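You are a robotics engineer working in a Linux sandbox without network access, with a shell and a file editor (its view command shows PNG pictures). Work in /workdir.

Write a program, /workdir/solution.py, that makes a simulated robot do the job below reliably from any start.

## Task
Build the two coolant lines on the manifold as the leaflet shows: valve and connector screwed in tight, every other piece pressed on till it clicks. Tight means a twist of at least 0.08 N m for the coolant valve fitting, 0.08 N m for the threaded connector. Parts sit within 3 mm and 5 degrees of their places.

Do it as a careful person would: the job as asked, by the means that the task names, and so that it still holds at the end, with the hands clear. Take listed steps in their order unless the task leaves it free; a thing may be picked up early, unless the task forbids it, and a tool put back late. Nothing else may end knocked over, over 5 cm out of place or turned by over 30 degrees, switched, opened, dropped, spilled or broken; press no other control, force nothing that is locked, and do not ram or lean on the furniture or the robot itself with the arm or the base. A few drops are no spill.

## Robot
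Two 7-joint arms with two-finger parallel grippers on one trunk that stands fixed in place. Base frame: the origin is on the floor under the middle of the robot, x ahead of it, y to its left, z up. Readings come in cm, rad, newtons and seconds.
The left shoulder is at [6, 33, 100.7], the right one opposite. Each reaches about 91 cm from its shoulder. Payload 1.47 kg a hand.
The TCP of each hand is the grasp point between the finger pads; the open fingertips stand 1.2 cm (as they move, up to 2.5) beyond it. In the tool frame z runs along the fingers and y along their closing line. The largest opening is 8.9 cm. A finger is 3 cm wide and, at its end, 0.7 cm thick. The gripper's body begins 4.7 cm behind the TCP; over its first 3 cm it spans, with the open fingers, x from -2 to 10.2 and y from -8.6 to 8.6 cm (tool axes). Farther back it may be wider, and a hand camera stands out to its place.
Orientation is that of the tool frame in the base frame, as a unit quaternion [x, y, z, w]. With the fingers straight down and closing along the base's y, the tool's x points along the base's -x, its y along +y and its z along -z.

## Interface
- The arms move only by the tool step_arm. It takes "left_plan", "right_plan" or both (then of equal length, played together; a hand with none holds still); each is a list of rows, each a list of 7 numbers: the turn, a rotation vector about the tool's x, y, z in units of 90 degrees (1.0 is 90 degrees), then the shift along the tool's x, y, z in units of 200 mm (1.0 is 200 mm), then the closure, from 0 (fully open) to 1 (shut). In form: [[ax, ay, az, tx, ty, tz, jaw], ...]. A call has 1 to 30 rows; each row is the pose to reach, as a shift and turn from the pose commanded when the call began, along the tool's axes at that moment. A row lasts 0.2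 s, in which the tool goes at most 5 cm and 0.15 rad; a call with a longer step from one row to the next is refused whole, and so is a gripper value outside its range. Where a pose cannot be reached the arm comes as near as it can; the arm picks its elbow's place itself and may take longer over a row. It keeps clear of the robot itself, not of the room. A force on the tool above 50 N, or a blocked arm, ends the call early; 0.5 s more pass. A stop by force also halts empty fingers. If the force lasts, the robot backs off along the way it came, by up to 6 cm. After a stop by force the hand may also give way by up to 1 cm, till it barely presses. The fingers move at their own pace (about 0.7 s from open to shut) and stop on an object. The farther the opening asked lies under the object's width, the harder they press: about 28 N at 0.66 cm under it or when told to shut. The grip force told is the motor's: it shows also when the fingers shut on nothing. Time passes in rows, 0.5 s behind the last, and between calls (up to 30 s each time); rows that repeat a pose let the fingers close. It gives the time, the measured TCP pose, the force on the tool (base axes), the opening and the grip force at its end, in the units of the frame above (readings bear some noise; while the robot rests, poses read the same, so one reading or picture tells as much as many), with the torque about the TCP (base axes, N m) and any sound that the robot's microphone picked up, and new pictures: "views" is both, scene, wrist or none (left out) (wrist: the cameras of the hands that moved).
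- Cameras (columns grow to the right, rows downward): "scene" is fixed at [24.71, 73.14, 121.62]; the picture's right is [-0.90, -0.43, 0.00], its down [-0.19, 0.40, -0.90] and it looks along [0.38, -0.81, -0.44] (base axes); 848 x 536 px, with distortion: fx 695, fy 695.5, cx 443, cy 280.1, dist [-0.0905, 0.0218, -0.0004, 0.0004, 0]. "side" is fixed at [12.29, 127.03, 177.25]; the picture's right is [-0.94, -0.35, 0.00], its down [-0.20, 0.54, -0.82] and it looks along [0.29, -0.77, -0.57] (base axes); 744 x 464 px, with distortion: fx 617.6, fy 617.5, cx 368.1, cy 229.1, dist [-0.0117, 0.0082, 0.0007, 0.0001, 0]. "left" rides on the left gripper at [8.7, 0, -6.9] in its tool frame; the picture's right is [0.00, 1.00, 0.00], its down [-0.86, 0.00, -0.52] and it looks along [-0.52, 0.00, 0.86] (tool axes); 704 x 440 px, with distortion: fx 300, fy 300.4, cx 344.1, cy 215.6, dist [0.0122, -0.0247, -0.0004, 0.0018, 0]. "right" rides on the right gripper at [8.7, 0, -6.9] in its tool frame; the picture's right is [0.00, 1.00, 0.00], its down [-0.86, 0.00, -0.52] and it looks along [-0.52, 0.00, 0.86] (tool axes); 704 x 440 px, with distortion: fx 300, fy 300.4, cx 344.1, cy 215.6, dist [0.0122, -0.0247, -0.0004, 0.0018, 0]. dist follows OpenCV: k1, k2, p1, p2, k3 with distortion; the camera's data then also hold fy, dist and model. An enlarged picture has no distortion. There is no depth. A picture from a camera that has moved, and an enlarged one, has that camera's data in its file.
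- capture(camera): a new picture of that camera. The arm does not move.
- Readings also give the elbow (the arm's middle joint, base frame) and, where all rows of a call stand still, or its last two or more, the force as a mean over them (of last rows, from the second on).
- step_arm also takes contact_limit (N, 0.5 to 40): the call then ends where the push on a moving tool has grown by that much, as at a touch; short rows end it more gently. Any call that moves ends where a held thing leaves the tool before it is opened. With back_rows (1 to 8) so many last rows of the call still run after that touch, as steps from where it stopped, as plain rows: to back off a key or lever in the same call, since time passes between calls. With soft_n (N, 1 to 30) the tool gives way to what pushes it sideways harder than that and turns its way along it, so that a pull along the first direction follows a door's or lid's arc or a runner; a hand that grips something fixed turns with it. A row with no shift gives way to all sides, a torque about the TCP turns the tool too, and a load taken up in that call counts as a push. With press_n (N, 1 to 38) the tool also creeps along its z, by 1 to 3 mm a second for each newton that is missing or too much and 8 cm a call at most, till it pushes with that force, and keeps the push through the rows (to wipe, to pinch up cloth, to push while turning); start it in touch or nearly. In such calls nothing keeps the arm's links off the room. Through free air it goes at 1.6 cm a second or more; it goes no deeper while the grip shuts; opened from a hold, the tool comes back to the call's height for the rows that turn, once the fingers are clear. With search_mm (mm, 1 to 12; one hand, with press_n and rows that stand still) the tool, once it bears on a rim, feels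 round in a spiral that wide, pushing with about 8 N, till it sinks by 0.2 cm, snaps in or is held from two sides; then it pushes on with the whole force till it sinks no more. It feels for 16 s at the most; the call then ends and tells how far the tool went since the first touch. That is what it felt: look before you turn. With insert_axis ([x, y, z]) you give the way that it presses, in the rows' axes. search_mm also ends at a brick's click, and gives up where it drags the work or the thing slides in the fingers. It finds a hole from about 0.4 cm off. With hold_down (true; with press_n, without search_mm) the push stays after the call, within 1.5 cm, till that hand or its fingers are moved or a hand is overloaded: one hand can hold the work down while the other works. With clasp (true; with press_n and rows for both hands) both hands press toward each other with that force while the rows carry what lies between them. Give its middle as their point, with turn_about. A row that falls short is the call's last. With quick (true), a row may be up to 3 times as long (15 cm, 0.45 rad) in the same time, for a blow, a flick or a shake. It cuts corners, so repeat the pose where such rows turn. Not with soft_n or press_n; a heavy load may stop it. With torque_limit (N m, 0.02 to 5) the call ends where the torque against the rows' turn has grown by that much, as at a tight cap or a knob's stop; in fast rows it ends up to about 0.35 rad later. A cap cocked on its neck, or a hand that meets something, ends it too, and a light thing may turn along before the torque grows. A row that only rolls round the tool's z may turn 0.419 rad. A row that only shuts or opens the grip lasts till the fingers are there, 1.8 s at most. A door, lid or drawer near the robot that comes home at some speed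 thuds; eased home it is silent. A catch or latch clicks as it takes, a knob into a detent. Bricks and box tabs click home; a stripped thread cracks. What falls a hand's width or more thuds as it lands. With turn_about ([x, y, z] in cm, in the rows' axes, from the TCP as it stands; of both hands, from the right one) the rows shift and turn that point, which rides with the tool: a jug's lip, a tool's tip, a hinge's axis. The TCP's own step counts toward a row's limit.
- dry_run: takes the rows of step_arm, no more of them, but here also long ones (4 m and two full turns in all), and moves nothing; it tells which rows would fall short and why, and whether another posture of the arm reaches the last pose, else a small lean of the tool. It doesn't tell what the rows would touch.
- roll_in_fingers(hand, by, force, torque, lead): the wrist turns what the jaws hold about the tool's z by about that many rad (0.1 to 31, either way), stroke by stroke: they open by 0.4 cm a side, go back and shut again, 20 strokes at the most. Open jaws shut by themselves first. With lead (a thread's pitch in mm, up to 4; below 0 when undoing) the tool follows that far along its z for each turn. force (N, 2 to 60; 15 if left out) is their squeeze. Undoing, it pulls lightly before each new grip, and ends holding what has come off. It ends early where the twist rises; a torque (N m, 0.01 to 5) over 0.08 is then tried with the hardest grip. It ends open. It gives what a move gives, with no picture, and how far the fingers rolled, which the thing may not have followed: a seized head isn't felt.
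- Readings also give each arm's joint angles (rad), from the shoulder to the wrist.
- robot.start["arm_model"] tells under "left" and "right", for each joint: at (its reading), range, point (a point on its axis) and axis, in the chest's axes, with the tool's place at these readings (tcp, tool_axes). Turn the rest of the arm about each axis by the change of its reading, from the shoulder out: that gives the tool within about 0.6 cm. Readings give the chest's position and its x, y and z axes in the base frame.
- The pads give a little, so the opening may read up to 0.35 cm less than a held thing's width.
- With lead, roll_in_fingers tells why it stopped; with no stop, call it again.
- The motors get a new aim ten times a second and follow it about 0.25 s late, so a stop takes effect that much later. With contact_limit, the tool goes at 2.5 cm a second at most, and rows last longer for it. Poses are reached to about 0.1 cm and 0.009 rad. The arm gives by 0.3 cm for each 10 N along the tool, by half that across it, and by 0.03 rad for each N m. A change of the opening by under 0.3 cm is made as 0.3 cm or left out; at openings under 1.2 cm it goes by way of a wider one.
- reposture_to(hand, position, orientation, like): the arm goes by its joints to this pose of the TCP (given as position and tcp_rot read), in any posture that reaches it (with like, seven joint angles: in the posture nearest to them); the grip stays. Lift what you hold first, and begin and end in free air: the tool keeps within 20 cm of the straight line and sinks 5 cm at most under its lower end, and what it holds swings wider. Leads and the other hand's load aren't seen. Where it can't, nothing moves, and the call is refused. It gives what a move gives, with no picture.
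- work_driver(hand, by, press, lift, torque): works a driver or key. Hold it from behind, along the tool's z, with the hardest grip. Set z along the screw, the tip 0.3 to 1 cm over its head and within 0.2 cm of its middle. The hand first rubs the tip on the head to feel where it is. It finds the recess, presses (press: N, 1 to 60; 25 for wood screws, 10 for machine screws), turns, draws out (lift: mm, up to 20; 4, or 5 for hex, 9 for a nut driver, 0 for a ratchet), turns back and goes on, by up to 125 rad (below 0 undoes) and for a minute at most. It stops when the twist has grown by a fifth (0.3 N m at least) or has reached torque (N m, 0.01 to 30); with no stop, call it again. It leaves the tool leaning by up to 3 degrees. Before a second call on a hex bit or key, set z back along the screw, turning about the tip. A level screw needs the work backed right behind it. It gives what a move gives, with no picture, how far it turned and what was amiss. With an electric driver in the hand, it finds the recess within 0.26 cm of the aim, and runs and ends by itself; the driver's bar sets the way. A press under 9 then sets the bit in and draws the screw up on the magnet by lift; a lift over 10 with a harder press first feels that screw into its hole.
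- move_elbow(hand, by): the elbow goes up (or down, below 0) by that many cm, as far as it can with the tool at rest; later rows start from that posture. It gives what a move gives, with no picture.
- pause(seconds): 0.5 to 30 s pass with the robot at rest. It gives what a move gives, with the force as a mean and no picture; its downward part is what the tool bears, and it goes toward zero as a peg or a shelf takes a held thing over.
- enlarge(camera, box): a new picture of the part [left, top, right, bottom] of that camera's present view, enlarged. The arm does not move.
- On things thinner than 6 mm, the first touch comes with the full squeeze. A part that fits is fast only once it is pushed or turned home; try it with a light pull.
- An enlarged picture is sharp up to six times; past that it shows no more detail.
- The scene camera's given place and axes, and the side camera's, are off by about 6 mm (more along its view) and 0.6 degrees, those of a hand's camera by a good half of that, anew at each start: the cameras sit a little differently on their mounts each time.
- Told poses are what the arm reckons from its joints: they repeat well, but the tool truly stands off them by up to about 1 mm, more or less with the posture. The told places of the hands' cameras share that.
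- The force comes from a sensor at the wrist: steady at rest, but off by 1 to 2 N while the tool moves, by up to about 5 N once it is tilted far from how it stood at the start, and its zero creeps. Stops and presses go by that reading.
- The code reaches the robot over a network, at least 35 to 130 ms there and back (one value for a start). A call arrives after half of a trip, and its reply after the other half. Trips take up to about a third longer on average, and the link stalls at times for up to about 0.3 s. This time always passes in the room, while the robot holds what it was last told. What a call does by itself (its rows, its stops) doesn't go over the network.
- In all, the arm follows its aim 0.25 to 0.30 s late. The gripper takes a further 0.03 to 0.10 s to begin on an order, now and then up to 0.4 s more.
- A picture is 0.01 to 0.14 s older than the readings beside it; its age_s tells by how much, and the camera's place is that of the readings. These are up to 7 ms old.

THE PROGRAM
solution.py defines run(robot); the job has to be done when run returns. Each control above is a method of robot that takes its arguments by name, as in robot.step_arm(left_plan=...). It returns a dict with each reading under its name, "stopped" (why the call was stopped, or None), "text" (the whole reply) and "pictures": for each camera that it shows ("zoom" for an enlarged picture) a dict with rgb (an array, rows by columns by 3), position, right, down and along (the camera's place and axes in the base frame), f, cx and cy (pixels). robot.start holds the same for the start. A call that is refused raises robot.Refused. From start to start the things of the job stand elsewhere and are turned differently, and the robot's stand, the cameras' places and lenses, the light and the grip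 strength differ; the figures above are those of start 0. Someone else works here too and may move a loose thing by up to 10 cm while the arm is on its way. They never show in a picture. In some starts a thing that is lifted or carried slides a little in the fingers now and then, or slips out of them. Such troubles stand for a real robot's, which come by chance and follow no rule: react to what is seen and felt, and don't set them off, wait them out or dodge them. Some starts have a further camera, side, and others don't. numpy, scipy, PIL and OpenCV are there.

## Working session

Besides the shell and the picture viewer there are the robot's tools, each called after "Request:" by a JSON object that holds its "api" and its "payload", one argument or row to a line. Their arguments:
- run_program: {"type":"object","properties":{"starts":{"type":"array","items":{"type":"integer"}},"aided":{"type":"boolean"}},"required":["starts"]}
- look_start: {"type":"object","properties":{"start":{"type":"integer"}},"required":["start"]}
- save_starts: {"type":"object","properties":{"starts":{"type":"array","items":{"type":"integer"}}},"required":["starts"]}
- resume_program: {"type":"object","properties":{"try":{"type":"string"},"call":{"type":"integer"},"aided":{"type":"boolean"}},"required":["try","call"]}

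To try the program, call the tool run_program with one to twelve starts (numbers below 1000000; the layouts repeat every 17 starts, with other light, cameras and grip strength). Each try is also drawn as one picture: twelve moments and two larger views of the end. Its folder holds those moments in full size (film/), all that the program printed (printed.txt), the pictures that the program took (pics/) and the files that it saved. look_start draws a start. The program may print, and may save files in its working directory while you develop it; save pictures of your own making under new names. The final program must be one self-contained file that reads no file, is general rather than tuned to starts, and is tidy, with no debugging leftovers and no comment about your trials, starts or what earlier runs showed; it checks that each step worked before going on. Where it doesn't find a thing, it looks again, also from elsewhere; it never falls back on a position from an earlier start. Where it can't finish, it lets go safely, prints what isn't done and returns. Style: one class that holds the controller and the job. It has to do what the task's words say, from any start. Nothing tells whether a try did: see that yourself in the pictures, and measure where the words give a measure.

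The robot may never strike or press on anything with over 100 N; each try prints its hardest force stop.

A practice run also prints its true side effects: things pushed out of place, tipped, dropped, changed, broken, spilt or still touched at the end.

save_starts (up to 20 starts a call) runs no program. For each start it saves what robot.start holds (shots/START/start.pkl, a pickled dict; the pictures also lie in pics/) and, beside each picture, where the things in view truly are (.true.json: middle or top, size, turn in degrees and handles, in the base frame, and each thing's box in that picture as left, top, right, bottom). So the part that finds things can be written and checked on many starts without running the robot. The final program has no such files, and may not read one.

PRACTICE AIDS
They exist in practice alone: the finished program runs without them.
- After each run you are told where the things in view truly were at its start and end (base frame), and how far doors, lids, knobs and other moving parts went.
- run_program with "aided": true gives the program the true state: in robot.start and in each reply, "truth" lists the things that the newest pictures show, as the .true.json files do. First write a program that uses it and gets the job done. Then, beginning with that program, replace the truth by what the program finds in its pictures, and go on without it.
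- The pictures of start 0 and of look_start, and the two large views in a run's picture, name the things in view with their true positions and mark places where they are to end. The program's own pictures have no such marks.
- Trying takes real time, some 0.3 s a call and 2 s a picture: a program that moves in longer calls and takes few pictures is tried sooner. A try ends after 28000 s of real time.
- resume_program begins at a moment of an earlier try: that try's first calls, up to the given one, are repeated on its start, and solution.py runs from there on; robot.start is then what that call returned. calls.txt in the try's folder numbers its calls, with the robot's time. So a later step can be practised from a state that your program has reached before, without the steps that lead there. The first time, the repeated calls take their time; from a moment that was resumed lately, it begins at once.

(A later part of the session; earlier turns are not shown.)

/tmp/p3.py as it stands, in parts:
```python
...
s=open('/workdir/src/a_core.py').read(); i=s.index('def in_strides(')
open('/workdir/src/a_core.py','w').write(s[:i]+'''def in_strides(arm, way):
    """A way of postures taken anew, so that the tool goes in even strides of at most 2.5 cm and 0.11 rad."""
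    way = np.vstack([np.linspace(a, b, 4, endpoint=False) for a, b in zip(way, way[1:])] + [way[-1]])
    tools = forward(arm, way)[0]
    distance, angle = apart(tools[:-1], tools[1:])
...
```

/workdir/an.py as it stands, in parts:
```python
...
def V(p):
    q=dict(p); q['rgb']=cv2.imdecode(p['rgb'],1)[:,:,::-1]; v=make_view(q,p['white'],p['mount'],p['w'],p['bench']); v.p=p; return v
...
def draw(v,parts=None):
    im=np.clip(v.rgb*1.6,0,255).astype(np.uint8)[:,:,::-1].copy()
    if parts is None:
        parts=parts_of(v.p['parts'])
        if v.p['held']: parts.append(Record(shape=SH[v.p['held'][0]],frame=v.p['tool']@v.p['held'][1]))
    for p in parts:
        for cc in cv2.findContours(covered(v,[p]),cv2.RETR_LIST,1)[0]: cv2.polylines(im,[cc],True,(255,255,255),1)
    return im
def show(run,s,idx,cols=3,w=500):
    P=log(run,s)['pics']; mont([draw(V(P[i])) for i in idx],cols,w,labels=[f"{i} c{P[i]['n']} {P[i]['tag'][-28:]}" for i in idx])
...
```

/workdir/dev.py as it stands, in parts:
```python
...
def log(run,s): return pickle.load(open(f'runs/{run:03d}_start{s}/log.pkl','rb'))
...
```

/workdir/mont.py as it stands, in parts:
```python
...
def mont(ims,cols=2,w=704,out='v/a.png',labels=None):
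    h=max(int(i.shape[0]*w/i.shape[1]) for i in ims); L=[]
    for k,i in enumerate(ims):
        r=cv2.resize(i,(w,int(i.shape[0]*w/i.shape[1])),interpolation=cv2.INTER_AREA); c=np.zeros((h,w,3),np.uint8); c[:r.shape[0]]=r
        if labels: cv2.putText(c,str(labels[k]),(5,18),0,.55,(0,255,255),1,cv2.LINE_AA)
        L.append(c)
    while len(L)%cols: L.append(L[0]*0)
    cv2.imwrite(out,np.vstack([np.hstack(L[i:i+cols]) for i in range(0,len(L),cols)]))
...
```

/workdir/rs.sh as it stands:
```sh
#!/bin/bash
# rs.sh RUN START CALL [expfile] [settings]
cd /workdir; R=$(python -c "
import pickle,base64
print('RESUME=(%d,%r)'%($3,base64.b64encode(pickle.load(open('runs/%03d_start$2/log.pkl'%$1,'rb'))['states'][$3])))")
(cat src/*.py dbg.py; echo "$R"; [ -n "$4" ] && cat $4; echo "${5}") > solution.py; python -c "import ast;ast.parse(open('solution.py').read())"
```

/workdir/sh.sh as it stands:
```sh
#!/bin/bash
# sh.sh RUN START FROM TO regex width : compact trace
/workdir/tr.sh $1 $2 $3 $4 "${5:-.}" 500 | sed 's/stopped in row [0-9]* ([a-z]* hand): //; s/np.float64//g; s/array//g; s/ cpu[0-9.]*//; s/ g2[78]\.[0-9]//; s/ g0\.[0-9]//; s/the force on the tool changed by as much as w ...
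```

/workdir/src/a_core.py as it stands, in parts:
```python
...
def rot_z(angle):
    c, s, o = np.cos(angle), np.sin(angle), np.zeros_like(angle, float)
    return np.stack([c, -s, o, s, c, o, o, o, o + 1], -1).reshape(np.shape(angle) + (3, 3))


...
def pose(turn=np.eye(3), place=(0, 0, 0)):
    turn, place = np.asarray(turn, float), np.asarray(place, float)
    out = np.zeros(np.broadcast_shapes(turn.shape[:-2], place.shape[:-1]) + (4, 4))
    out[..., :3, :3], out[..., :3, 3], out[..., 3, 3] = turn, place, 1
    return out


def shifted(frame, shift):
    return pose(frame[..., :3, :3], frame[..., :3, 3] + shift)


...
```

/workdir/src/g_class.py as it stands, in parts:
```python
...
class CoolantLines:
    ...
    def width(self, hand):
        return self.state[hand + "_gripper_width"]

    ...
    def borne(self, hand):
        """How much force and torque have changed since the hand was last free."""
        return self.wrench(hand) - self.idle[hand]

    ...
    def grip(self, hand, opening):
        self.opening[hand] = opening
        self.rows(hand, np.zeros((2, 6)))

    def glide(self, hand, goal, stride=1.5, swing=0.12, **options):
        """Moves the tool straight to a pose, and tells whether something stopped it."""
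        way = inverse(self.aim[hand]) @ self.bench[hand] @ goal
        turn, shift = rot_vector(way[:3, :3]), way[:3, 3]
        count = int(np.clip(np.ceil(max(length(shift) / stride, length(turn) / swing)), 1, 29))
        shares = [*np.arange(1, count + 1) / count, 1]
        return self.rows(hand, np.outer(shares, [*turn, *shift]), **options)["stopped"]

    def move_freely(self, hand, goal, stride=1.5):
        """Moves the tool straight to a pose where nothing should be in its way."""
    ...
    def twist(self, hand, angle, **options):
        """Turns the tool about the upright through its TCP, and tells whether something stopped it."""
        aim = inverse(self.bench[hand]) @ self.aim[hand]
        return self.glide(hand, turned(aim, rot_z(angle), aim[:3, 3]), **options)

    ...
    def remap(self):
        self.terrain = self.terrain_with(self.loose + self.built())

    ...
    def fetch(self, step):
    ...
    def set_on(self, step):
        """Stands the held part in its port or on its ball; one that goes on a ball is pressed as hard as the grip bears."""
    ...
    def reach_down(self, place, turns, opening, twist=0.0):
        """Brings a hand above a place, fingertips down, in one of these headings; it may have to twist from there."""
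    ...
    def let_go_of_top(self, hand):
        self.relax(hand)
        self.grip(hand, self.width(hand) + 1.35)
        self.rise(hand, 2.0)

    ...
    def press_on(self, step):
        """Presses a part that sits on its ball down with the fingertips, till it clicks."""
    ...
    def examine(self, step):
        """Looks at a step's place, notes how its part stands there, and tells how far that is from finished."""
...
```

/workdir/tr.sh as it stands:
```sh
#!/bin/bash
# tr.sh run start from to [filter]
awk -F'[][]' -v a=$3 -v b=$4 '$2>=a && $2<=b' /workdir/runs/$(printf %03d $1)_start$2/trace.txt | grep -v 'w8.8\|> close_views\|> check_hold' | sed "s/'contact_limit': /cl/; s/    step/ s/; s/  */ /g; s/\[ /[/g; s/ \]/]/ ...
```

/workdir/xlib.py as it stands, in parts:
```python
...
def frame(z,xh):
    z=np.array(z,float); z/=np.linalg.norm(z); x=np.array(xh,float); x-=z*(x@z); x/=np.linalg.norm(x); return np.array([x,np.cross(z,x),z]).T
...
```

View /workdir/runs/045_start3/film.png

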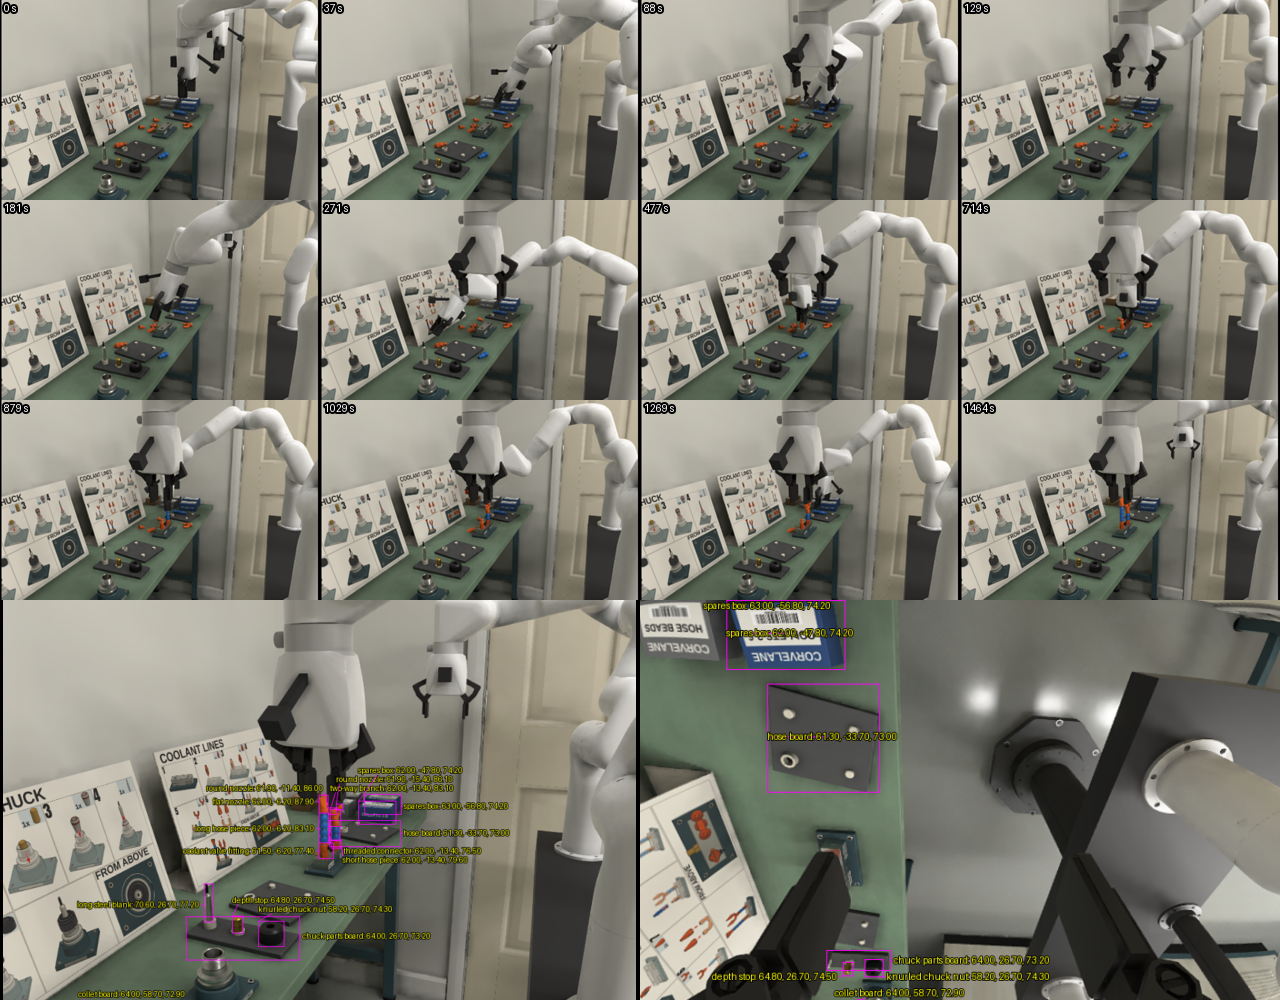

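```bash
cd /workdir && for s in 3 2; do ./sh.sh 45 $s 0 800 '< examine|snap|> (press_on|set_on|move_aside|turn_|tighten)|check_hold' 150 | sed "s/'//g; s/ aim-p.*//; s/heard: snap heard: snap/SNAP/" ; echo; done | tail -130 | grep -v 'check_hold' ; python an.py 45 2 | tr ' ' '\n' | tail -42 | head -12 | tr '\n' ' '
```

```text
[110] > move_aside round nozzle
[134] > move_aside valve
[180] > set_on valve
[197] < examine valve {score: 0.496, aside: 0.034, high: 0.547, tilt: 0.012, twist: -1.32}
[197] > turn_in_port valve
[217] < examine valve {score: 0.49, aside: 0.028, high: 0.485, tilt: 0.006, twist: 0.288}
[230] > tighten valve
[258] < examine valve {score: 0.583, aside: 0.103, high: 0.095, tilt: 0.005, twist: 0.171}
[258] > turn_valve_on valve
[275] < examine valve {score: 0.696, aside: 0.075, high: 0.143, tilt: 0.01, twist: 0.028}
[284] < examine valve {score: 0.667, aside: 0.069, high: 0.125, tilt: 0.012, twist: 0.028}
[304] > set_on connector
[322] < examine connector {score: 0.584, aside: 0.086, high: 0.349, tilt: 0.005, twist: 3.072}
[335] > tighten connector
[361] < examine connector {score: 0.523, aside: 0.025, high: -0.08, tilt: 0.023, twist: -3.093}
[381] > set_on short hose
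[413] < examine short hose {score: 0.612, aside: 0.108, high: 0.054, tilt: 0.003, twist: 2.992}
[413] > press_on short hose
[423] s r p[0.17 -3.55 12.16] F[-3.8 -0.91 25.6] Tz-0.01 w0.0 g22.4 SNAP
[435] < examine short hose {score: 0.665, aside: 0.116, high: 0.018, tilt: 0.005, twist: 2.976}
[453] > set_on branch
[469] s r p[-1.5 -3.62 13.2] F[1.5 0.1 16.5] Tz-0.03 w5.47 SNAP
[481] < examine branch {score: 0.743, aside: 0.034, high: 0.076, tilt: 0.003, twist: -3.081}
[499] > set_on round nozzle
[518] s r p[-2.18 -5.58 13.66] F[-2.81 3.49 0.] Tz-0.02 w1.96 SNAP
[531] < examine round nozzle {score: 0.725, aside: 0.15, high: 0.109, tilt: 0.108, twist: 2.917}
[558] > set_on round nozzle
[581] s r p[-1.79 -1.17 13.54] F[-3.7 0.69 15.9] Tz-0.08 w1.96 SNAP
[593] < examine round nozzle {score: 0.79, aside: 0.073, high: -0.081, tilt: 0.019, twist: 2.531}
[615] > set_on long hose
[640] < examine long hose {score: 0.769, aside: 0.063, high: 0.094, tilt: 0.006, twist: 3.125}
[640] > press_on long hose
[650] s r p[0.04 3.66 17.34] F[-3.2 0.29 23.8] Tz-0.01 w0.0 g21.6 SNAP
[661] < examine long hose {score: 0.735, aside: 0.061, high: -0.044, tilt: 0.006, twist: 3.133}
[682] > set_on flat nozzle
[692] s r {press_n: 8, search_mm: 4} p[-2.14 3.73 17.44] F[-1.8 1.7 2.1] Tz-0.15 w3.4 the right tool went since the first touch: [0.15, 0.09, -0.4
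[701] < examine flat nozzle {score: 0.549, aside: 0.033, high: 0.023, tilt: 0.03, twist: 3.119}

[116] > move_aside branch
[140] > move_aside flat nozzle
[164] > move_aside round nozzle
[188] > move_aside connector
[233] > set_on valve
[255] < examine valve {score: 0.563, aside: 0.064, high: 0.459, tilt: 0.016, twist: -2.069}
[255] > turn_in_port valve
[276] < examine valve {score: 0.624, aside: 0.005, high: 0.46, tilt: 0.005, twist: -0.057}
[276] > turn_in_port valve
[294] < examine valve {score: 0.481, aside: 0.035, high: 0.434, tilt: 0.004, twist: 0.254}
[307] > tighten valve
[338] < examine valve {score: 0.461, aside: 0.062, high: 0.042, tilt: 0.015, twist: 0.073}
[338] > turn_valve_on valve
[356] < examine valve {score: 0.722, aside: 0.081, high: 0.076, tilt: 0.02, twist: 0.002}
[365] < examine valve {score: 0.714, aside: 0.088, high: 0.06, tilt: 0.02, twist: 0.001}
[390] > set_on connector
[409] < examine connector {score: 0.721, aside: 0.036, high: 0.512, tilt: 0.013, twist: -3.049}
[421] > tighten connector
[448] < examine connector {score: 0.713, aside: 0.057, high: 0.114, tilt: 0.012, twist: -2.946}
[469] > set_on short hose
[492] < examine short hose {score: 0.701, aside: 0.02, high: 0.203, tilt: 0.005, twist: -2.902}
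[492] > press_on short hose
[502] s r p[0.13 -3.5 12.22] F[-3.5 -1.5 23.7] Tz-0.03 w0.0 g22.0 SNAP
[513] < examine short hose {score: 0.658, aside: 0.02, high: 0.125, tilt: 0.004, twist: -2.911}
[534] > set_on branch
[555] s l p[-1.59 -3.76 13.2] F[-0.1 1.8 20.8] Tz-0.11 w5.45 SNAP
[569] < examine branch {score: 0.774, aside: 0.041, high: 0.009, tilt: 0.007, twist: 3.095}
[588] > set_on round nozzle
[605] s r p[-2.14 -5.9 13.59] F[-0.8 0.2 16.2] Tz-0.3 w1.95 SNAP
[614] < examine round nozzle {score: 0.752, aside: 0.044, high: 0.077, tilt: 0.156, twist: -3.067}
[614] > move_aside round nozzle
[654] > set_on round nozzle
[669] s r p[-1.83 -1.94 13.8] F[-2.9 1.5 13.9] Tz-0.23 w1.95 SNAP
[678] < examine round nozzle {score: 0.74, aside: 0.117, high: 0.072, tilt: 0.029, twist: -2.894}
[697] > set_on long hose
[723] < examine long hose {score: 0.799, aside: 0.039, high: 0.211, tilt: 0.004, twist: 2.41}
[723] > press_on long hose
[733] s r p[0.08 3.66 17.43] F[-1.8 -1.4 22.3] Tz0.01 w0.0 g21.9 SNAP
[745] < examine long hose {score: 0.804, aside: 0.068, high: 0.071, tilt: 0.003, twist: 2.349}
[765] > set_on flat nozzle
[781] s l p[-1.78 3.59 16.48] F[-2.6 0.49 16.4] Tz-0.08 w1.85 SNAP

116:c745:close_ 117:c751:close_ 118:c754:close_ 119:c756:take 120:c765:check_ 121:c772:check_ 122:c788:close_ 123:c791:close_ 124:c796:survey 125:c797:survey 126:c800:survey 127:c801:survey 
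```

```bash
cd /workdir && ./sh.sh 45 2 569 608 . 190 | grep -v 'elbow\| go ' | sed 's/ q\[.*//' | tail -27; ./sh.sh 45 3 500 520 . 190 | grep -v 'elbow\| go ' | sed 's/ q\[.*//'| tail -14; python - <<'EOF'
from an import *
P=log(45,2)['pics']; idx=[i for i,p in enumerate(P) if 595<p['n']<615 or 764<p['n']<792]; show(45,2,idx,4,400)
EOF
```

```text
[581] s r p[-1.01 -22.09 9.36] F[-0.3 1. -0.4] Tz0.02 w3.17 aim-p[-0.01 0.1 -0.04] n2
[582] s r {cl8} p[-1.06 -22.12 6.04] F[-0.2 1. 0.] Tz0.02 w3.17 aim-p[0.04 0.13 -0.02] n4
[583] s r {cl8} p[-1.01 -21.98 6.07] F[-0.1 1.3 -0.1] Tz0.04 w3.17 aim-p[-0.01 -0.01 -0.05] n2
[584] s r {cl3} p[-0.98 -21.98 3.76] F[-0. 0.9 0.2] Tz0.02 w3.17 aim-p[-0.04 -0.01 0.06] n10
[585] s r p[-0.97 -21.97 3.8] F[-0.2 0.9 0.9] Tz0.02 w2.08 aim-p[-0.05 -0.02 0.02] n2
[586] s r {cl8} p[-0.94 -21.97 5.29] F[0.2 1. -0.2] Tz0.02 w2.08 aim-p[-0.03 -0. 0.01] n4
[587] s r {cl8} p[-0.97 -21.95 8.75] F[-0.3 1. -0.5] Tz0.03 w2.08 aim-p[0.03 -0.02 0.04] n4
[588] < check_hold axis[0.99 0. 0.1] x[-0. -1. 0.03] foot[-1.62 -0. 1.78]
[588] > set_on round nozzle
[592] s r {cl8} p[-1.89 -5.65 16.26] F[-0.5 1.5 -0.4] Tz-0.24 w2.08 aim-p[-0.04 -0.02 0.08] n2
[593] < check_hold axis[0.99 0. 0.1] x[-0. -1. 0.03] foot[-1.62 -0. 1.78]
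[594] s r {cl8} p[-1.92 -5.62 15.66] F[0.1 1.5 -0.6] Tz-0.24 w2.08 aim-p[-0.01 -0.04 -0.02] n3
[595] s r {cl8} p[-1.89 -5.71 15.1] F[-0.2 1.5 -0.7] Tz-0.25 w2.08 aim-p[-0.04 0.04 0.04] n4
[596] s r {cl4} p[-2.03 -5.72 14.34] F[-2.5 0.2 0.7] Tz-0.3 w2.01 TOUCH aim-p[0. 0. 0.] n17
[597] s r {'press_n': 8, 'search_mm': 4} p[-2.08 -5.83 13.9] F[-3.9 -0.61 9.3] Tz-0.26 w1.95 the right tool went since the first touch: [-0.07, -0.14, -0.34] aim-p[0. 0. 0.] n3
[598] s r p[-2.08 -5.82 13.9] F[-4.2 -0.51 9.2] Tz-0.27 w1.95 aim-p[0. -0.01 -0.] n2
[599] s r p[-2.18 -5.87 13.94] F[1.7 2.9 2.2] Tz-0.27 w1.95 aim-p[-0.1 -0.06 0.45] n4
[600] s r p[-2.16 -5.86 13.95] F[0.4 2.2 0.7] Tz-0.26 w1.95 aim-p[-0.02 -0. 0.59] n2
[601] s r p[-2.15 -5.87 13.94] F[-1.3 1.6 4.9] Tz-0.23 w1.95 aim-p[-0.01 0.01 -0.39] n6
[602] s r p[-2.11 -5.87 13.88] F[-3.5 0.9 10.5] Tz-0.24 w1.95 aim-p[-0.06 0.02 -0.73] n6
[603] s r p[-2.11 -5.87 13.84] F[-3.7 -0.41 16.8] Tz-0.29 w1.95 aim-p[-0.11 0.03 -1.08] n5
[604] s r p[-2.12 -5.92 13.85] F[-3.1 -0. 17.7] Tz-0.27 w1.95 aim-p[-0.15 0.09 -1.21] n3
[605] s r p[-2.14 -5.9 13.59] F[-0.8 0.2 16.2] Tz-0.3 w1.95 heard: snap heard: snap aim-p[-0.17 0.13 -1.07] n3
[606] s r p[-2.13 -5.86 13.61] F[-0.7 1.9 0.6] Tz-0.26 w1.95 aim-p[-0.01 -0.04 -0.02] n4
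[607] s r p[-2.13 -5.86 13.61] F[-0. 1.6 -0.2] Tz-0.26 w2.77 aim-p[0. 0. 0.] n2
[608] s r {cl8} p[-2.17 -5.93 18.84] F[-0. 1.7 -0.6] Tz-0.28 w2.77 aim-p[0.04 0.07 -0.01] n5
[608] > examine round nozzle
[507] s r {cl8} p[-2.13 -5.53 14.95] F[-1.8 0.4 0.8] Tz-0.07 w2.0 aim-p[-0.05 -0.07 0.05] n4
[508] s r {cl4} p[-2.18 -5.64 14.17] F[-1.7 0.7 1.4] Tz-0.1 w2.0 TOUCH aim-p[0. 0. 0.] n17
[509] s r {'press_n': 8, 'search_mm': 4} p[-2.31 -5.82 13.79] F[3.26 13.51 7.8] Tz0.08 w1.96 the right tool went since the first touch: [-0.12, -0.18, -0.32] aim-p[0. 0. 0.] n3
[510] s r p[-2.31 -5.83 13.79] F[3.26 13.51 7.7] Tz0.08 w1.96 aim-p[-0. 0.01 0.] n2
[511] s r p[-2.23 -5.69 13.86] F[-0.62 6.3 4.3] Tz0.1 w1.96 aim-p[0.17 0.53 0.28] n5
[512] s r p[-2.21 -5.6 13.88] F[-1.31 3.1 2.4] Tz0.06 w1.96 aim-p[0.21 0.73 0.43] n3
[513] s r p[-2.19 -5.58 13.9] F[-1.71 3. 1.2] Tz0.06 w1.96 aim-p[0.22 0.85 0.49] n2
[514] s r p[-2.18 -5.61 13.87] F[-3.51 3.19 7.2] Tz0.04 w1.96 aim-p[-0.01 0.03 -0.37] n5
[515] s r p[-2.17 -5.62 13.84] F[-4.51 2.49 12.3] Tz0.0 w1.96 aim-p[-0.03 0.07 -0.74] n6
[516] s r p[-2.15 -5.64 13.76] F[-6.61 2.18 18.3] Tz-0.04 w1.96 aim-p[-0.07 0.13 -1.03] n5
[517] s r p[-2.16 -5.63 13.74] F[-6.6 1.48 19.8] Tz-0.06 w1.96 aim-p[-0.1 0.18 -1.13] n3
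[518] s r p[-2.18 -5.58 13.66] F[-2.81 3.49 0.] Tz-0.02 w1.96 heard: snap heard: snap aim-p[0.02 -0.05 0.08] n4
[519] s r p[-2.19 -5.55 13.67] F[-1.91 2.39 -1.7] Tz-0.06 w1.96 aim-p[-0.02 0.07 0.03] n2
[520] s r p[-2.22 -5.53 13.66] F[-2.1 -0.31 2.6] Tz-0.06 w1.96 aim-p[0. 0.16 -0.09] n2
```

View /workdir/v/a.png

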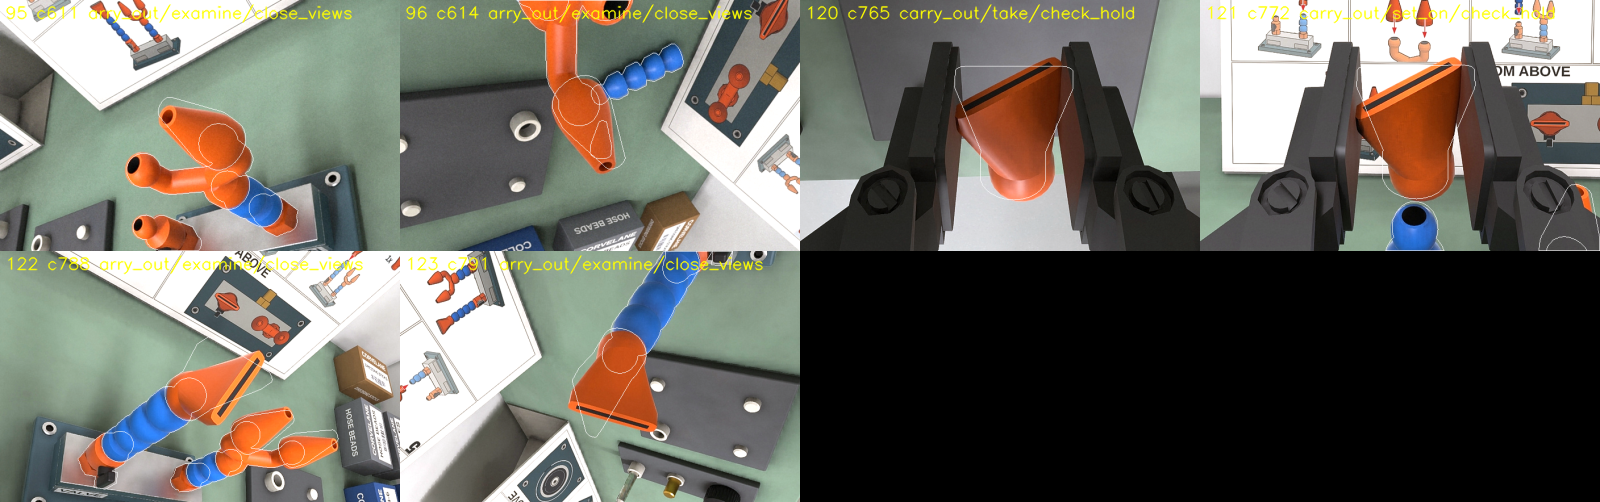

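```bash
cd /workdir && cat > e12.py <<'EOF'
def EXP(s,robot):
    import builtins
    def tell(tag,h,name):
        r=robot.capture(camera=h); T=r['truth']
        builtins.print(tag,[(t['centre'],t['yaw'],t['tilt']) for t in T if name in t['name'] and t['centre'][2]>80],'w',s.width(h),'F',s.borne(h))
    st=s.steps[7]; st.part.frame=st.frame
    top=st.frame[:3,3]+2.4*Z
    yaw=np.radians(151)
    hand,tool=s.reach_down(top,np.array([yaw,yaw+np.pi]),3.5,-1.0)
    s.move_freely(hand,shifted(tool,1.8*Z)); tell('above',hand,'flat')
    s.move_freely(hand,tool,0.3); s.grip(hand,0.0); tell('grip',hand,'flat')
    for i in range(6):
        s.twist(hand,-0.1); tell(i,hand,'flat')
    s.let_go_of_top(hand); tell('end',hand,'flat')
    st=s.steps[4]; top=st.frame[:3,3]+0.25*Z
    hand,tool=s.reach_down(top,np.radians([90,270]),3.2)
    s.move_freely(hand,shifted(tool,3.5*Z)); tell('above',hand,'round')
    s.move_freely(hand,tool,0.3); s.grip(hand,0.0); tell('grip',hand,'round')
    s.let_go_of_top(hand); tell('end',hand,'round')
    hand,tool=s.reach_down(top,np.radians([90,270]),3.2)
    s.move_freely(hand,tool,0.3); s.grip(hand,0.0)
    for i in range(5):
        s.glide(hand,shifted(tool,0.35*(i+1)*Z),0.1); tell(f'pull{i}',hand,'round')
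    s.let_go_of_top(hand); tell('end',hand,'round')
EOF
./rs.sh 45 2 785 e12.py
```

```text
(no output)
```

Request:
{"api": "resume_program", "payload": {
  "try": "045_start2",
  "call": 785,
  "aided": true
}}

```text
start 2: the program ran to its end; ended at 1672 s after 57 calls; force stops 0; side effects: none; picture: runs/046_start2/film.png
truly, at the start (base frame, cm): coolant valve fitting middle [74.0, 21.5, 72.9], turned -178.0 degrees; threaded connector middle [56.1, -3.8, 73.0], turned -156.0 degrees; short hose piece middle [62.5, -9.6, 73.0], turned -134.0 degrees; two-way branch middle [67.1, 5.6, 73.2], turned -179.0 degrees; round nozzle middle [50.4, -7.4, 72.8], turned -168.0 degrees; round nozzle middle [60.7, -21.9, 73.8], turned 33.0 degrees; long hose piece middle [74.2, -14.6, 73.0], turned -159.0 degrees; flat nozzle middle [71.9, -7.4, 72.8], turned 49.0 degrees; knurled chuck nut middle [58.2, 36.7, 74.3], turned -90.0 degrees; hose board middle [62.0, 22.7, 73.0], turned -90.0 degrees; depth stop middle [64.8, 36.7, 74.5], turned -90.0 degrees; chuck parts board middle [64.0, 36.7, 73.2], turned -90.0 degrees; long steel blank middle [70.6, 36.7, 77.2], turned -90.0 degrees; hose board middle [60.0, -20.5, 73.0], turned -93.0 degrees
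truly, at the end (base frame, cm): coolant valve fitting middle [61.5, 3.8, 77.4], turned -90.0 degrees; threaded connector middle [62.0, -3.4, 76.5], turned 101.0 degrees; short hose piece middle [62.0, -3.4, 79.6], turned 122.0 degrees; two-way branch middle [62.0, -3.4, 83.1], turned 87.0 degrees; round nozzle middle [62.1, -1.4, 86.0], turned -154.0 degrees; round nozzle middle [61.7, -5.4, 86.6], turned -144.0 degrees; long hose piece middle [62.0, 3.8, 83.1], turned 134.0 degrees; flat nozzle middle [61.7, 4.2, 87.8], turned 119.0 degrees; hose board middle [60.0, -20.5, 73.0], turned -93.0 degrees; coolant line leaflet middle [86.9, -1.7, 86.7], turned -92.0 degrees; hose board middle [62.0, 22.7, 73.0], turned -90.0 degrees; spares box middle [62.0, -37.8, 74.2], turned 4.0 degrees; spares box middle [75.0, -38.3, 74.2], turned -2.0 degrees; spares box middle [63.0, -46.8, 74.2], turned -3.0 degrees
above [([61.5, 3.9, 87.8], 151.0, 20)] w 3.46 F [0. 0. 0. 0. 0. 0.]
grip [([61.6, 4.0, 87.8], 153.0, 18)] w 1.19 F [-1.2  -2.1   0.6  -0.03  0.13 -0.03]
0 [([61.6, 4.1, 87.8], 147.0, 18)] w 1.19 F [-0.19 -2.5   0.2  -0.08  0.06  0.1 ]
1 [([61.6, 4.1, 87.8], 141.0, 18)] w 1.19 F [ 0.31 -2.9   0.8  -0.14  0.08  0.09]
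2 [([61.6, 4.2, 87.8], 136.0, 18)] w 1.19 F [ 0.01 -2.6  -0.1  -0.03  0.05  0.05]
3 [([61.7, 4.2, 87.8], 130.0, 18)] w 1.19 F [ 0.41 -2.9   0.5  -0.06  0.06  0.11]
4 [([61.7, 4.2, 87.8], 124.0, 18)] w 1.19 F [-0.19 -2.9   1.5  -0.11  0.07  0.09]
5 [([61.7, 4.3, 87.8], 119.0, 18)] w 1.19 F [ 0.71 -3.2   0.4  -0.01  0.06  0.07]
end [([61.7, 4.2, 87.8], 119.0, 18)] w 2.48 F [0. 0. 0. 0. 0. 0.]
above [([62.1, -1.4, 86.0], -154.0, 2), ([61.7, -5.4, 86.0], -159.0, 8)] w 3.2 F [0. 0. 0. 0. 0. 0.]
grip [([62.2, -1.4, 86.0], -154.0, 3), ([61.8, -5.4, 86.0], -159.0, 7)] w 2.08 F [-2.7   0.29  0.6   0.01  0.05 -0.02]
end [([62.1, -1.4, 86.0], -154.0, 2), ([61.7, -5.4, 86.0], -159.0, 7)] w 3.43 F [0. 0. 0. 0. 0. 0.]
pull0 [([62.2, -1.4, 86.0], -154.0, 3), ([61.8, -5.4, 86.0], -158.0, 6)] w 2.05 F [-2.1   1.3  -6.6   0.01  0.02  0.  ]
pull1 [([62.2, -1.3, 86.0], -154.0, 3), ([61.9, -5.4, 86.1], -159.0, 3)] w 2.05 F [ -1.7    1.2  -12.9    0.1    0.     0.04]
pull2 [([62.1, -1.4, 86.0], -154.0, 2), ([62.1, -5.6, 87.5], -159.0, 3)] w 2.01 F [-2.9   2.09 -4.9   0.01  0.11  0.  ]
pull3 [([62.1, -1.4, 86.0], -154.0, 2), ([62.0, -5.4, 87.3], -159.0, 3)] w 2.01 F [ 0.   -0.3  -0.2   0.04 -0.01  0.  ]
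pull4 [([62.1, -1.4, 86.0], -154.0, 2), ([62.0, -5.4, 87.7], -159.0, 3)] w 2.01 F [ 0.1  -0.1  -0.4   0.02  0.    0.  ]
end [([62.1, -1.4, 86.0], -154.0, 2), ([61.7, -5.4, 86.6], -144.0, 7)] w 3.33 F [0. 0. 0. 0. 0. 0.]
calls 822 clock 1672 cpu 4
```

```bash
cd /workdir && cat > e13.py <<'EOF'
def EXP(s,robot):
    import builtins
    def tell(tag,name):
        h=s.active; r=robot.capture(camera=h); T=r['truth']
        builtins.print(tag,[(t['centre'],t['yaw'],t['tilt']) for t in T if any(n in t['name'] for n in name.split()) and t['centre'][2]>75.5],'w',s.width(h),'F',s.borne(h))
    globals()['GRIP_BEARS']=6
    st=s.steps[3]; f=st.frame; st.frame=f@pose(rot_z(0.12)); s.set_on(st); st.frame=f; tell('seated','branch')
    def square(z):
        hand,tool=s.reach_down(st.frame[:3,3]+z*Z,np.radians([90,270]),3.0)
        s.move_freely(hand,shifted(tool,3.0*Z)); s.move_freely(hand,tool,0.3); s.grip(hand,0.0); tell('grip','branch'); return hand
    hand=square(1.9); s.let_go_of_top(hand); tell('squared','branch')
    s.press_on(st); tell('pressed','branch')
    hand=square(1.9)
    for a in(-0.05,-0.05,-0.05,0.05,0.05,0.05): s.twist(hand,a); tell(a,'branch short conn')
    s.let_go_of_top(hand); tell('end','branch short conn')
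    st.part.frame=st.frame; s.remap()
    for st in s.steps[4:6]:
        s.fetch(st); s.set_on(st); tell('seated','round'); builtins.print(vars(s.examine(st))); s.press_on(st); tell('pressed','round'); builtins.print(vars(s.examine(st)))
EOF
./rs.sh 45 2 534 e13.py
```

```text
(no output)
```

Request:
{"api": "resume_program", "payload": {
  "try": "045_start2",
  "call": 534,
  "aided": true
}}

```text
start 2: the program ran to its end; ended at 1322 s after 140 calls; force stops 0; side effects: none; picture: runs/047_start2/film.png
truly, at the start (base frame, cm): coolant valve fitting middle [74.0, 21.5, 72.9], turned -178.0 degrees; threaded connector middle [56.1, -3.8, 73.0], turned -156.0 degrees; short hose piece middle [62.5, -9.6, 73.0], turned -134.0 degrees; two-way branch middle [67.1, 5.6, 73.2], turned -179.0 degrees; round nozzle middle [50.4, -7.4, 72.8], turned -168.0 degrees; round nozzle middle [60.7, -21.9, 73.8], turned 33.0 degrees; long hose piece middle [74.2, -14.6, 73.0], turned -159.0 degrees; flat nozzle middle [71.9, -7.4, 72.8], turned 49.0 degrees; knurled chuck nut middle [58.2, 36.7, 74.3], turned -90.0 degrees; hose board middle [62.0, 22.7, 73.0], turned -90.0 degrees; depth stop middle [64.8, 36.7, 74.5], turned -90.0 degrees; chuck parts board middle [64.0, 36.7, 73.2], turned -90.0 degrees; long steel blank middle [70.6, 36.7, 77.2], turned -90.0 degrees; hose board middle [60.0, -20.5, 73.0], turned -93.0 degrees
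truly, at the end (base frame, cm): coolant valve fitting middle [61.5, 3.8, 77.4], turned -90.0 degrees; threaded connector middle [62.0, -3.4, 76.5], turned 100.0 degrees; short hose piece middle [62.0, -3.4, 79.6], turned 121.0 degrees; two-way branch middle [62.0, -3.4, 83.2], turned 92.0 degrees; round nozzle middle [72.6, -21.2, 72.8], turned 50.0 degrees; round nozzle middle [62.0, -4.9, 86.1], turned -178.0 degrees; long hose piece middle [74.2, -14.6, 73.0], turned -159.0 degrees; flat nozzle middle [62.2, 22.3, 73.8], turned 89.0 degrees; hose board middle [60.0, -20.5, 73.0], turned -93.0 degrees; coolant line leaflet middle [86.9, -1.7, 86.7], turned -92.0 degrees; hose board middle [62.0, 22.7, 73.0], turned -90.0 degrees; knurled chuck nut middle [58.2, 36.7, 74.3], turned -90.0 degrees; spares box middle [62.0, -37.8, 74.2], turned 4.0 degrees; depth stop middle [64.8, 36.7, 74.5], turned -90.0 degrees; chuck parts board middle [64.0, 36.7, 73.2], turned -90.0 degrees; long steel blank middle [70.6, 36.7, 77.2], turned -90.0 degrees
 -3.4, 83.2], 96.0, 0)] w 6.34 F [0. 0. 0. 0. 0. 0.]
grip [([62.0, -3.3, 83.2], 90.0, 1)] w 1.12 F [ 0.1  -0.3   0.3   0.02  0.02 -0.01]
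squared [([62.0, -3.4, 83.2], 89.0, 0)] w 2.44 F [0. 0. 0. 0. 0. 0.]
pressed [([62.0, -3.4, 83.2], 89.0, 0)] w 3.37 F [0. 0. 0. 0. 0. 0.]
grip [([62.0, -3.3, 83.2], 90.0, 1)] w 1.12 F [-0.1  -0.2   0.3   0.03 -0.02  0.  ]
-0.05 [([62.0, -3.4, 76.5], 100.0, 0), ([62.0, -3.4, 79.6], 121.0, 0), ([62.0, -3.3, 83.2], 87.0, 1)] w 1.12 F [-0.2  -0.2   0.2   0.01 -0.03 -0.01]
-0.05 [([62.0, -3.4, 76.5], 100.0, 0), ([62.0, -3.4, 79.6], 121.0, 0), ([62.0, -3.4, 83.2], 84.0, 1)] w 1.12 F [ 0.1   0.1   0.3  -0.02 -0.03  0.  ]
-0.05 [([62.0, -3.4, 76.5], 100.0, 0), ([62.0, -3.4, 79.6], 121.0, 0), ([62.0, -3.3, 83.2], 81.0, 1)] w 1.12 F [-0.    0.1   0.4   0.01 -0.04  0.  ]
0.05 [([62.0, -3.4, 76.5], 100.0, 0), ([62.0, -3.4, 79.6], 121.0, 0), ([62.0, -3.4, 83.2], 84.0, 1)] w 1.12 F [-0.3   0.1   0.4  -0.03 -0.07  0.  ]
0.05 [([62.0, -3.4, 76.5], 100.0, 0), ([62.0, -3.4, 79.6], 121.0, 0), ([62.0, -3.4, 83.2], 87.0, 1)] w 1.12 F [-0.3  -0.1   0.2   0.03 -0.05  0.  ]
0.05 [([62.0, -3.4, 76.5], 100.0, 0), ([62.0, -3.4, 79.6], 121.0, 0), ([62.0, -3.3, 83.2], 90.0, 1)] w 1.12 F [-0.3  -0.1   0.3   0.02 -0.05 -0.01]
end [([62.0, -3.4, 76.5], 100.0, 0), ([62.0, -3.4, 79.6], 121.0, 0), ([62.0, -3.4, 83.2], 90.0, 0)] w 2.44 F [0. 0. 0. 0. 0. 0.]
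seated [([62.0, -5.2, 86.4], -178.0, 9)] w 2.9 F [0. 0. 0. 0. 0. 0.]
{'score': 0.739785434589629, 'aside': np.float64(0.0594658351713104), 'high': np.float64(0.4840179490073826), 'tilt': np.float64(0.1461788155231702), 'twist': np.float64(-3.123252866456179)}
pressed [([62.0, -4.9, 86.1], -178.0, 20)] w 0.0 F [0. 0. 0. 0. 0. 0.]
Traceback (most recent call last):
  File "solution.py", line 2120, in run
    if EXP: EXP(s,robot)
            ~~~^^^^^^^^^
  File "solution.py", line 2145, in EXP
    s.fetch(st); s.set_on(st); tell('seated','round'); builtins.print(vars(s.examine(st))); s.press_on(st); tell('pressed','round'); builtins.print(vars(s.examine(st)))
                                                                                                                                                         ~~~~~~~~~^^^^
  File "solution.py", line 2051, in g
    try: r=f(*a,**k)
           ~^^^^^^^^
  File "solution.py", line 1932, in examine
    raise Setback(f"the {step.shape.name} does not stand in its place")
<run_path>.Setback: the round nozzle does not stand in its place

calls 658 clock 1322 cpu 9
```

```bash
cd /workdir && ./sh.sh 47 2 534 660 . 170 | grep -v 'elbow\| go ' | sed 's/ q\[.*//' | awk '/press_on branch/{p=1} /set_on round/{p=2} p==1&&n++<16; p==2&&m++>6' | head -52
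```

```text
[567] > press_on branch
[571] s l p[-0.04 -3.67 18.7] F[0.1 0. -0.5] Tz0.0 w3.33 aim-p[0.04 0.07 0.04] n2
[572] s l {cl8} p[-0.05 -3.65 16.47] F[0.4 0. -0.1] Tz0.0 w3.33 aim-p[0.05 0.05 0.07] n3
[573] s l {cl3} p[-0.02 -3.65 15.92] F[0.1 0.1 0.1] Tz0.0 w3.33 TOUCH aim-p[0. 0. 0.] n12
[574] s l p[-0.01 -3.61 15.91] F[-0.8 0.5 5.4] Tz0.0 w3.33 aim-p[-0.01 -0.04 -0.39] n6
[575] s l p[0.01 -3.65 15.89] F[-1.8 1.4 9.8] Tz-0.01 w3.37 g1.4 aim-p[-0.04 -0.04 -0.77] n6
[576] s l p[0.13 -3.76 15.83] F[-0.7 0.7 13.] Tz0.0 w3.63 g3.5 aim-p[-0.18 0.07 -1.11] n6
[577] s l p[0.15 -3.7 15.93] F[-0.5 0.1 1.7] Tz0.0 w3.33 the held thing left the tool aim-p[0. 0. 0.] n6
[578] s l p[0.14 -3.71 15.93] F[-0.2 0.4 1.8] Tz0.0 w3.37 aim-p[0.01 0.01 0.] n2
[579] s l p[0.04 -3.6 17.13] F[0.3 0.1 -0.4] Tz0.0 w3.37 aim-p[-0.04 -0. 0.11] n2
[580] s l {cl8} p[0.04 -3.65 18.11] F[0. -0.1 -0.3] Tz0.0 w3.37 aim-p[-0. 0.05 0.02] n2
[583] s l p[0.01 -3.63 17.56] F[0. -0.2 -0.3] Tz0.0 w2.97 aim-p[-0.01 0.03 -0.01] n2
[584] s l {cl8} p[0.02 -3.56 16.16] F[0.1 -0.2 -0.4] Tz0.01 w2.97 aim-p[-0.02 -0.04 -0.01] n2
[585] s l {cl8} p[-0.01 -3.62 13.09] F[0.3 -0.1 -0.4] Tz0.01 w2.97 aim-p[0.01 0.02 0.06] n12
[586] s l p[-0.01 -3.62 13.11] F[0.2 -0.3 -0.1] Tz0.01 w1.12 aim-p[0. 0. -0.02] n2
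[587] s l p[-0.01 -3.62 13.11] F[0.1 -0.3 -0.2] Tz0.0 w1.12 aim-p[0. 0. -0.02] n2
[625] s r {'press_n': 8, 'search_mm': 4} p[-1.88 -6.24 14.07] F[-1.2 1.8 3.5] Tz-0.23 w2.05 the right tool went since the first touch: [0.2, -0.46, -0.38] it sank and bea
[626] s r p[-1.85 -6.26 14.15] F[-1.4 1.6 3.9] Tz-0.24 w2.05 aim-p[-0.03 0.02 -0.08] n2
[627] s r p[-1.83 -6.27 14.17] F[-0.4 1.7 1.9] Tz-0.24 w2.05 aim-p[-0.12 0.01 0.13] n3
[628] s r p[-1.85 -6.28 14.11] F[-0.7 1.1 4.5] Tz-0.31 w2.05 aim-p[0.02 0.01 -0.24] n5
[629] s r p[-1.82 -6.26 14.06] F[-1.6 1.2 5.7] Tz-0.23 w2.05 aim-p[0.01 0. -0.31] n3
[630] s r p[-1.84 -6.25 14.14] F[-1.1 1.5 2.5] Tz-0.28 w2.05 aim-p[0.02 -0.01 -0.08] n2
[631] s r p[-1.92 -6.31 14.18] F[-0. 1.6 0.7] Tz-0.28 w2.05 aim-p[0.05 0.03 0.03] n2
[632] s r p[-1.97 -6.23 14.19] F[-0.3 1.9 -0.7] Tz-0.29 w2.9 aim-p[0.05 -0.08 -0.01] n2
[633] s r {cl8} p[-2. -6.22 18.89] F[-0.5 2. -0.6] Tz-0.32 w2.9 aim-p[0.03 -0.01 0.05] n5
[633] > examine round nozzle
[639] < examine round nozzle {'score': 0.74, 'aside': 0.059, 'high': 0.484, 'tilt': 0.146, 'twist': -3.123}
[639] > press_on round nozzle
[641] s r p[0.03 -5.58 21.05] F[-0.1 1. -0.4] Tz0.01 w0.0 g22.9 aim-p[-0.03 -0.02 0.] n2
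[642] s r {cl8} p[0. -5.58 18.86] F[-0.2 0.9 -0.1] Tz0.01 w0.0 g23.3 aim-p[-0. -0.02 -0.01] n3
[643] s r {cl3} p[0.08 -5.59 18.5] F[-0.1 1. 0.8] Tz0.01 w0.0 g23.3 TOUCH aim-p[0. 0. 0.] n13
[644] s r p[0.08 -5.62 18.46] F[-0.5 0.7 5.] Tz0.01 w0.0 g22.2 aim-p[-0. 0.03 -0.36] n6
[645] s r p[0.14 -5.54 18.45] F[-0.8 -0.3 9.9] Tz0.02 w0.0 g22.3 aim-p[-0.06 -0.02 -0.75] n6
[646] s r p[0.18 -5.58 18.01] F[-0.9 -0. 9.7] Tz0.02 w0.0 g22.1 heard: snap heard: snap aim-p[-0.16 -0.03 -0.71] n6
[647] s r p[0.17 -5.47 18.24] F[-0.3 1.2 3.4] Tz0.0 w0.0 g22.4 aim-p[0.01 -0.11 -0.23] n3
[648] s r p[0.1 -5.53 18.28] F[-0.3 1.2 2.1] Tz-0.01 w0.0 g22.9 aim-p[0.08 -0.03 -0.1] n2
[649] s r p[-0.02 -5.62 19.38] F[-0.1 1. -0.4] Tz0.0 w0.0 g22.9 aim-p[0.02 0.02 0.17] n2
[650] s r {cl8} p[-0.02 -5.62 20.25] F[0.2 1.2 -0.4] Tz0.01 w0.0 g22.8 aim-p[0. 0. 0.13] n2
[650] > examine round nozzle
```

```bash
cd /workdir && ./sh.sh 47 2 600 625 . 230 | grep -v 'elbow\| go ' | sed 's/ q\[.*//' | tail -12; python - <<'EOF'
from an import *
ims=[];lab=[]
for r,s in((45,3),(45,2),(47,2)):
    for i,p in enumerate(log(r,s)['pics']):
        if 'set_on/check' in p['tag'] and p['held'][0] in('round nozzle','branch','long hose','short hose'): ims.append(draw(V(p))); lab.append(f"{r}/{s} {i} c{p['n']}")
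mont(ims,4,400,labels=lab)
EOF
```

```text
[612] s r p[-0.96 -22.04 3.92] F[-0.1 0.9 -0.2] Tz0.02 w2.05 aim-p[-0.09 0.03 -0.1] n2
[613] s r {cl8} p[-0.94 -22.05 5.52] F[-0.4 1.2 -0.4] Tz0.04 w2.05 aim-p[-0.02 0.01 -0.1] n5
[614] s r {cl8} p[-0.92 -22. 9.] F[-0.3 1.4 -0.1] Tz0.04 w2.05 aim-p[-0.02 -0.05 0.02] n4
[615] < check_hold axis[1. 0. 0.1] x[-0. -1. 0.04] foot[-1.6 -0. 1.94]
[615] > set_on round nozzle
[619] s r {cl8} p[-1.97 -5.79 16.27] F[-0.4 1.5 -0.2] Tz-0.25 w2.05 aim-p[-0.11 0.1 0.03] n2
[620] s r {cl8} p[-2.1 -5.59 16.3] F[-0.5 1.3 -0.4] Tz-0.21 w2.05 aim-p[0.02 -0.1 0.] n2
[621] < check_hold axis[1. 0. 0.1] x[-0. -1. 0.04] foot[-1.6 -0. 1.94]
[622] s r {cl8} p[-2.09 -5.72 15.6] F[-0.4 1.6 -0.5] Tz-0.26 w2.05 aim-p[0.01 0.03 0.] n3
[623] s r {cl8} p[-2.14 -5.68 15.13] F[-0.1 1.9 -0.6] Tz-0.3 w2.05 aim-p[0.06 -0.01 -0.03] n3
[624] s r {cl4} p[-2.08 -5.75 14.51] F[-0.5 1.5 0.4] Tz-0.28 w2.05 TOUCH aim-p[0. 0. 0.] n17
[625] s r {'press_n': 8, 'search_mm': 4} p[-1.88 -6.24 14.07] F[-1.2 1.8 3.5] Tz-0.23 w2.05 the right tool went since the first touch: [0.2, -0.46, -0.38] it sank and bears again, or is held from two sides aim-p[0. 0. 0.] n3
```

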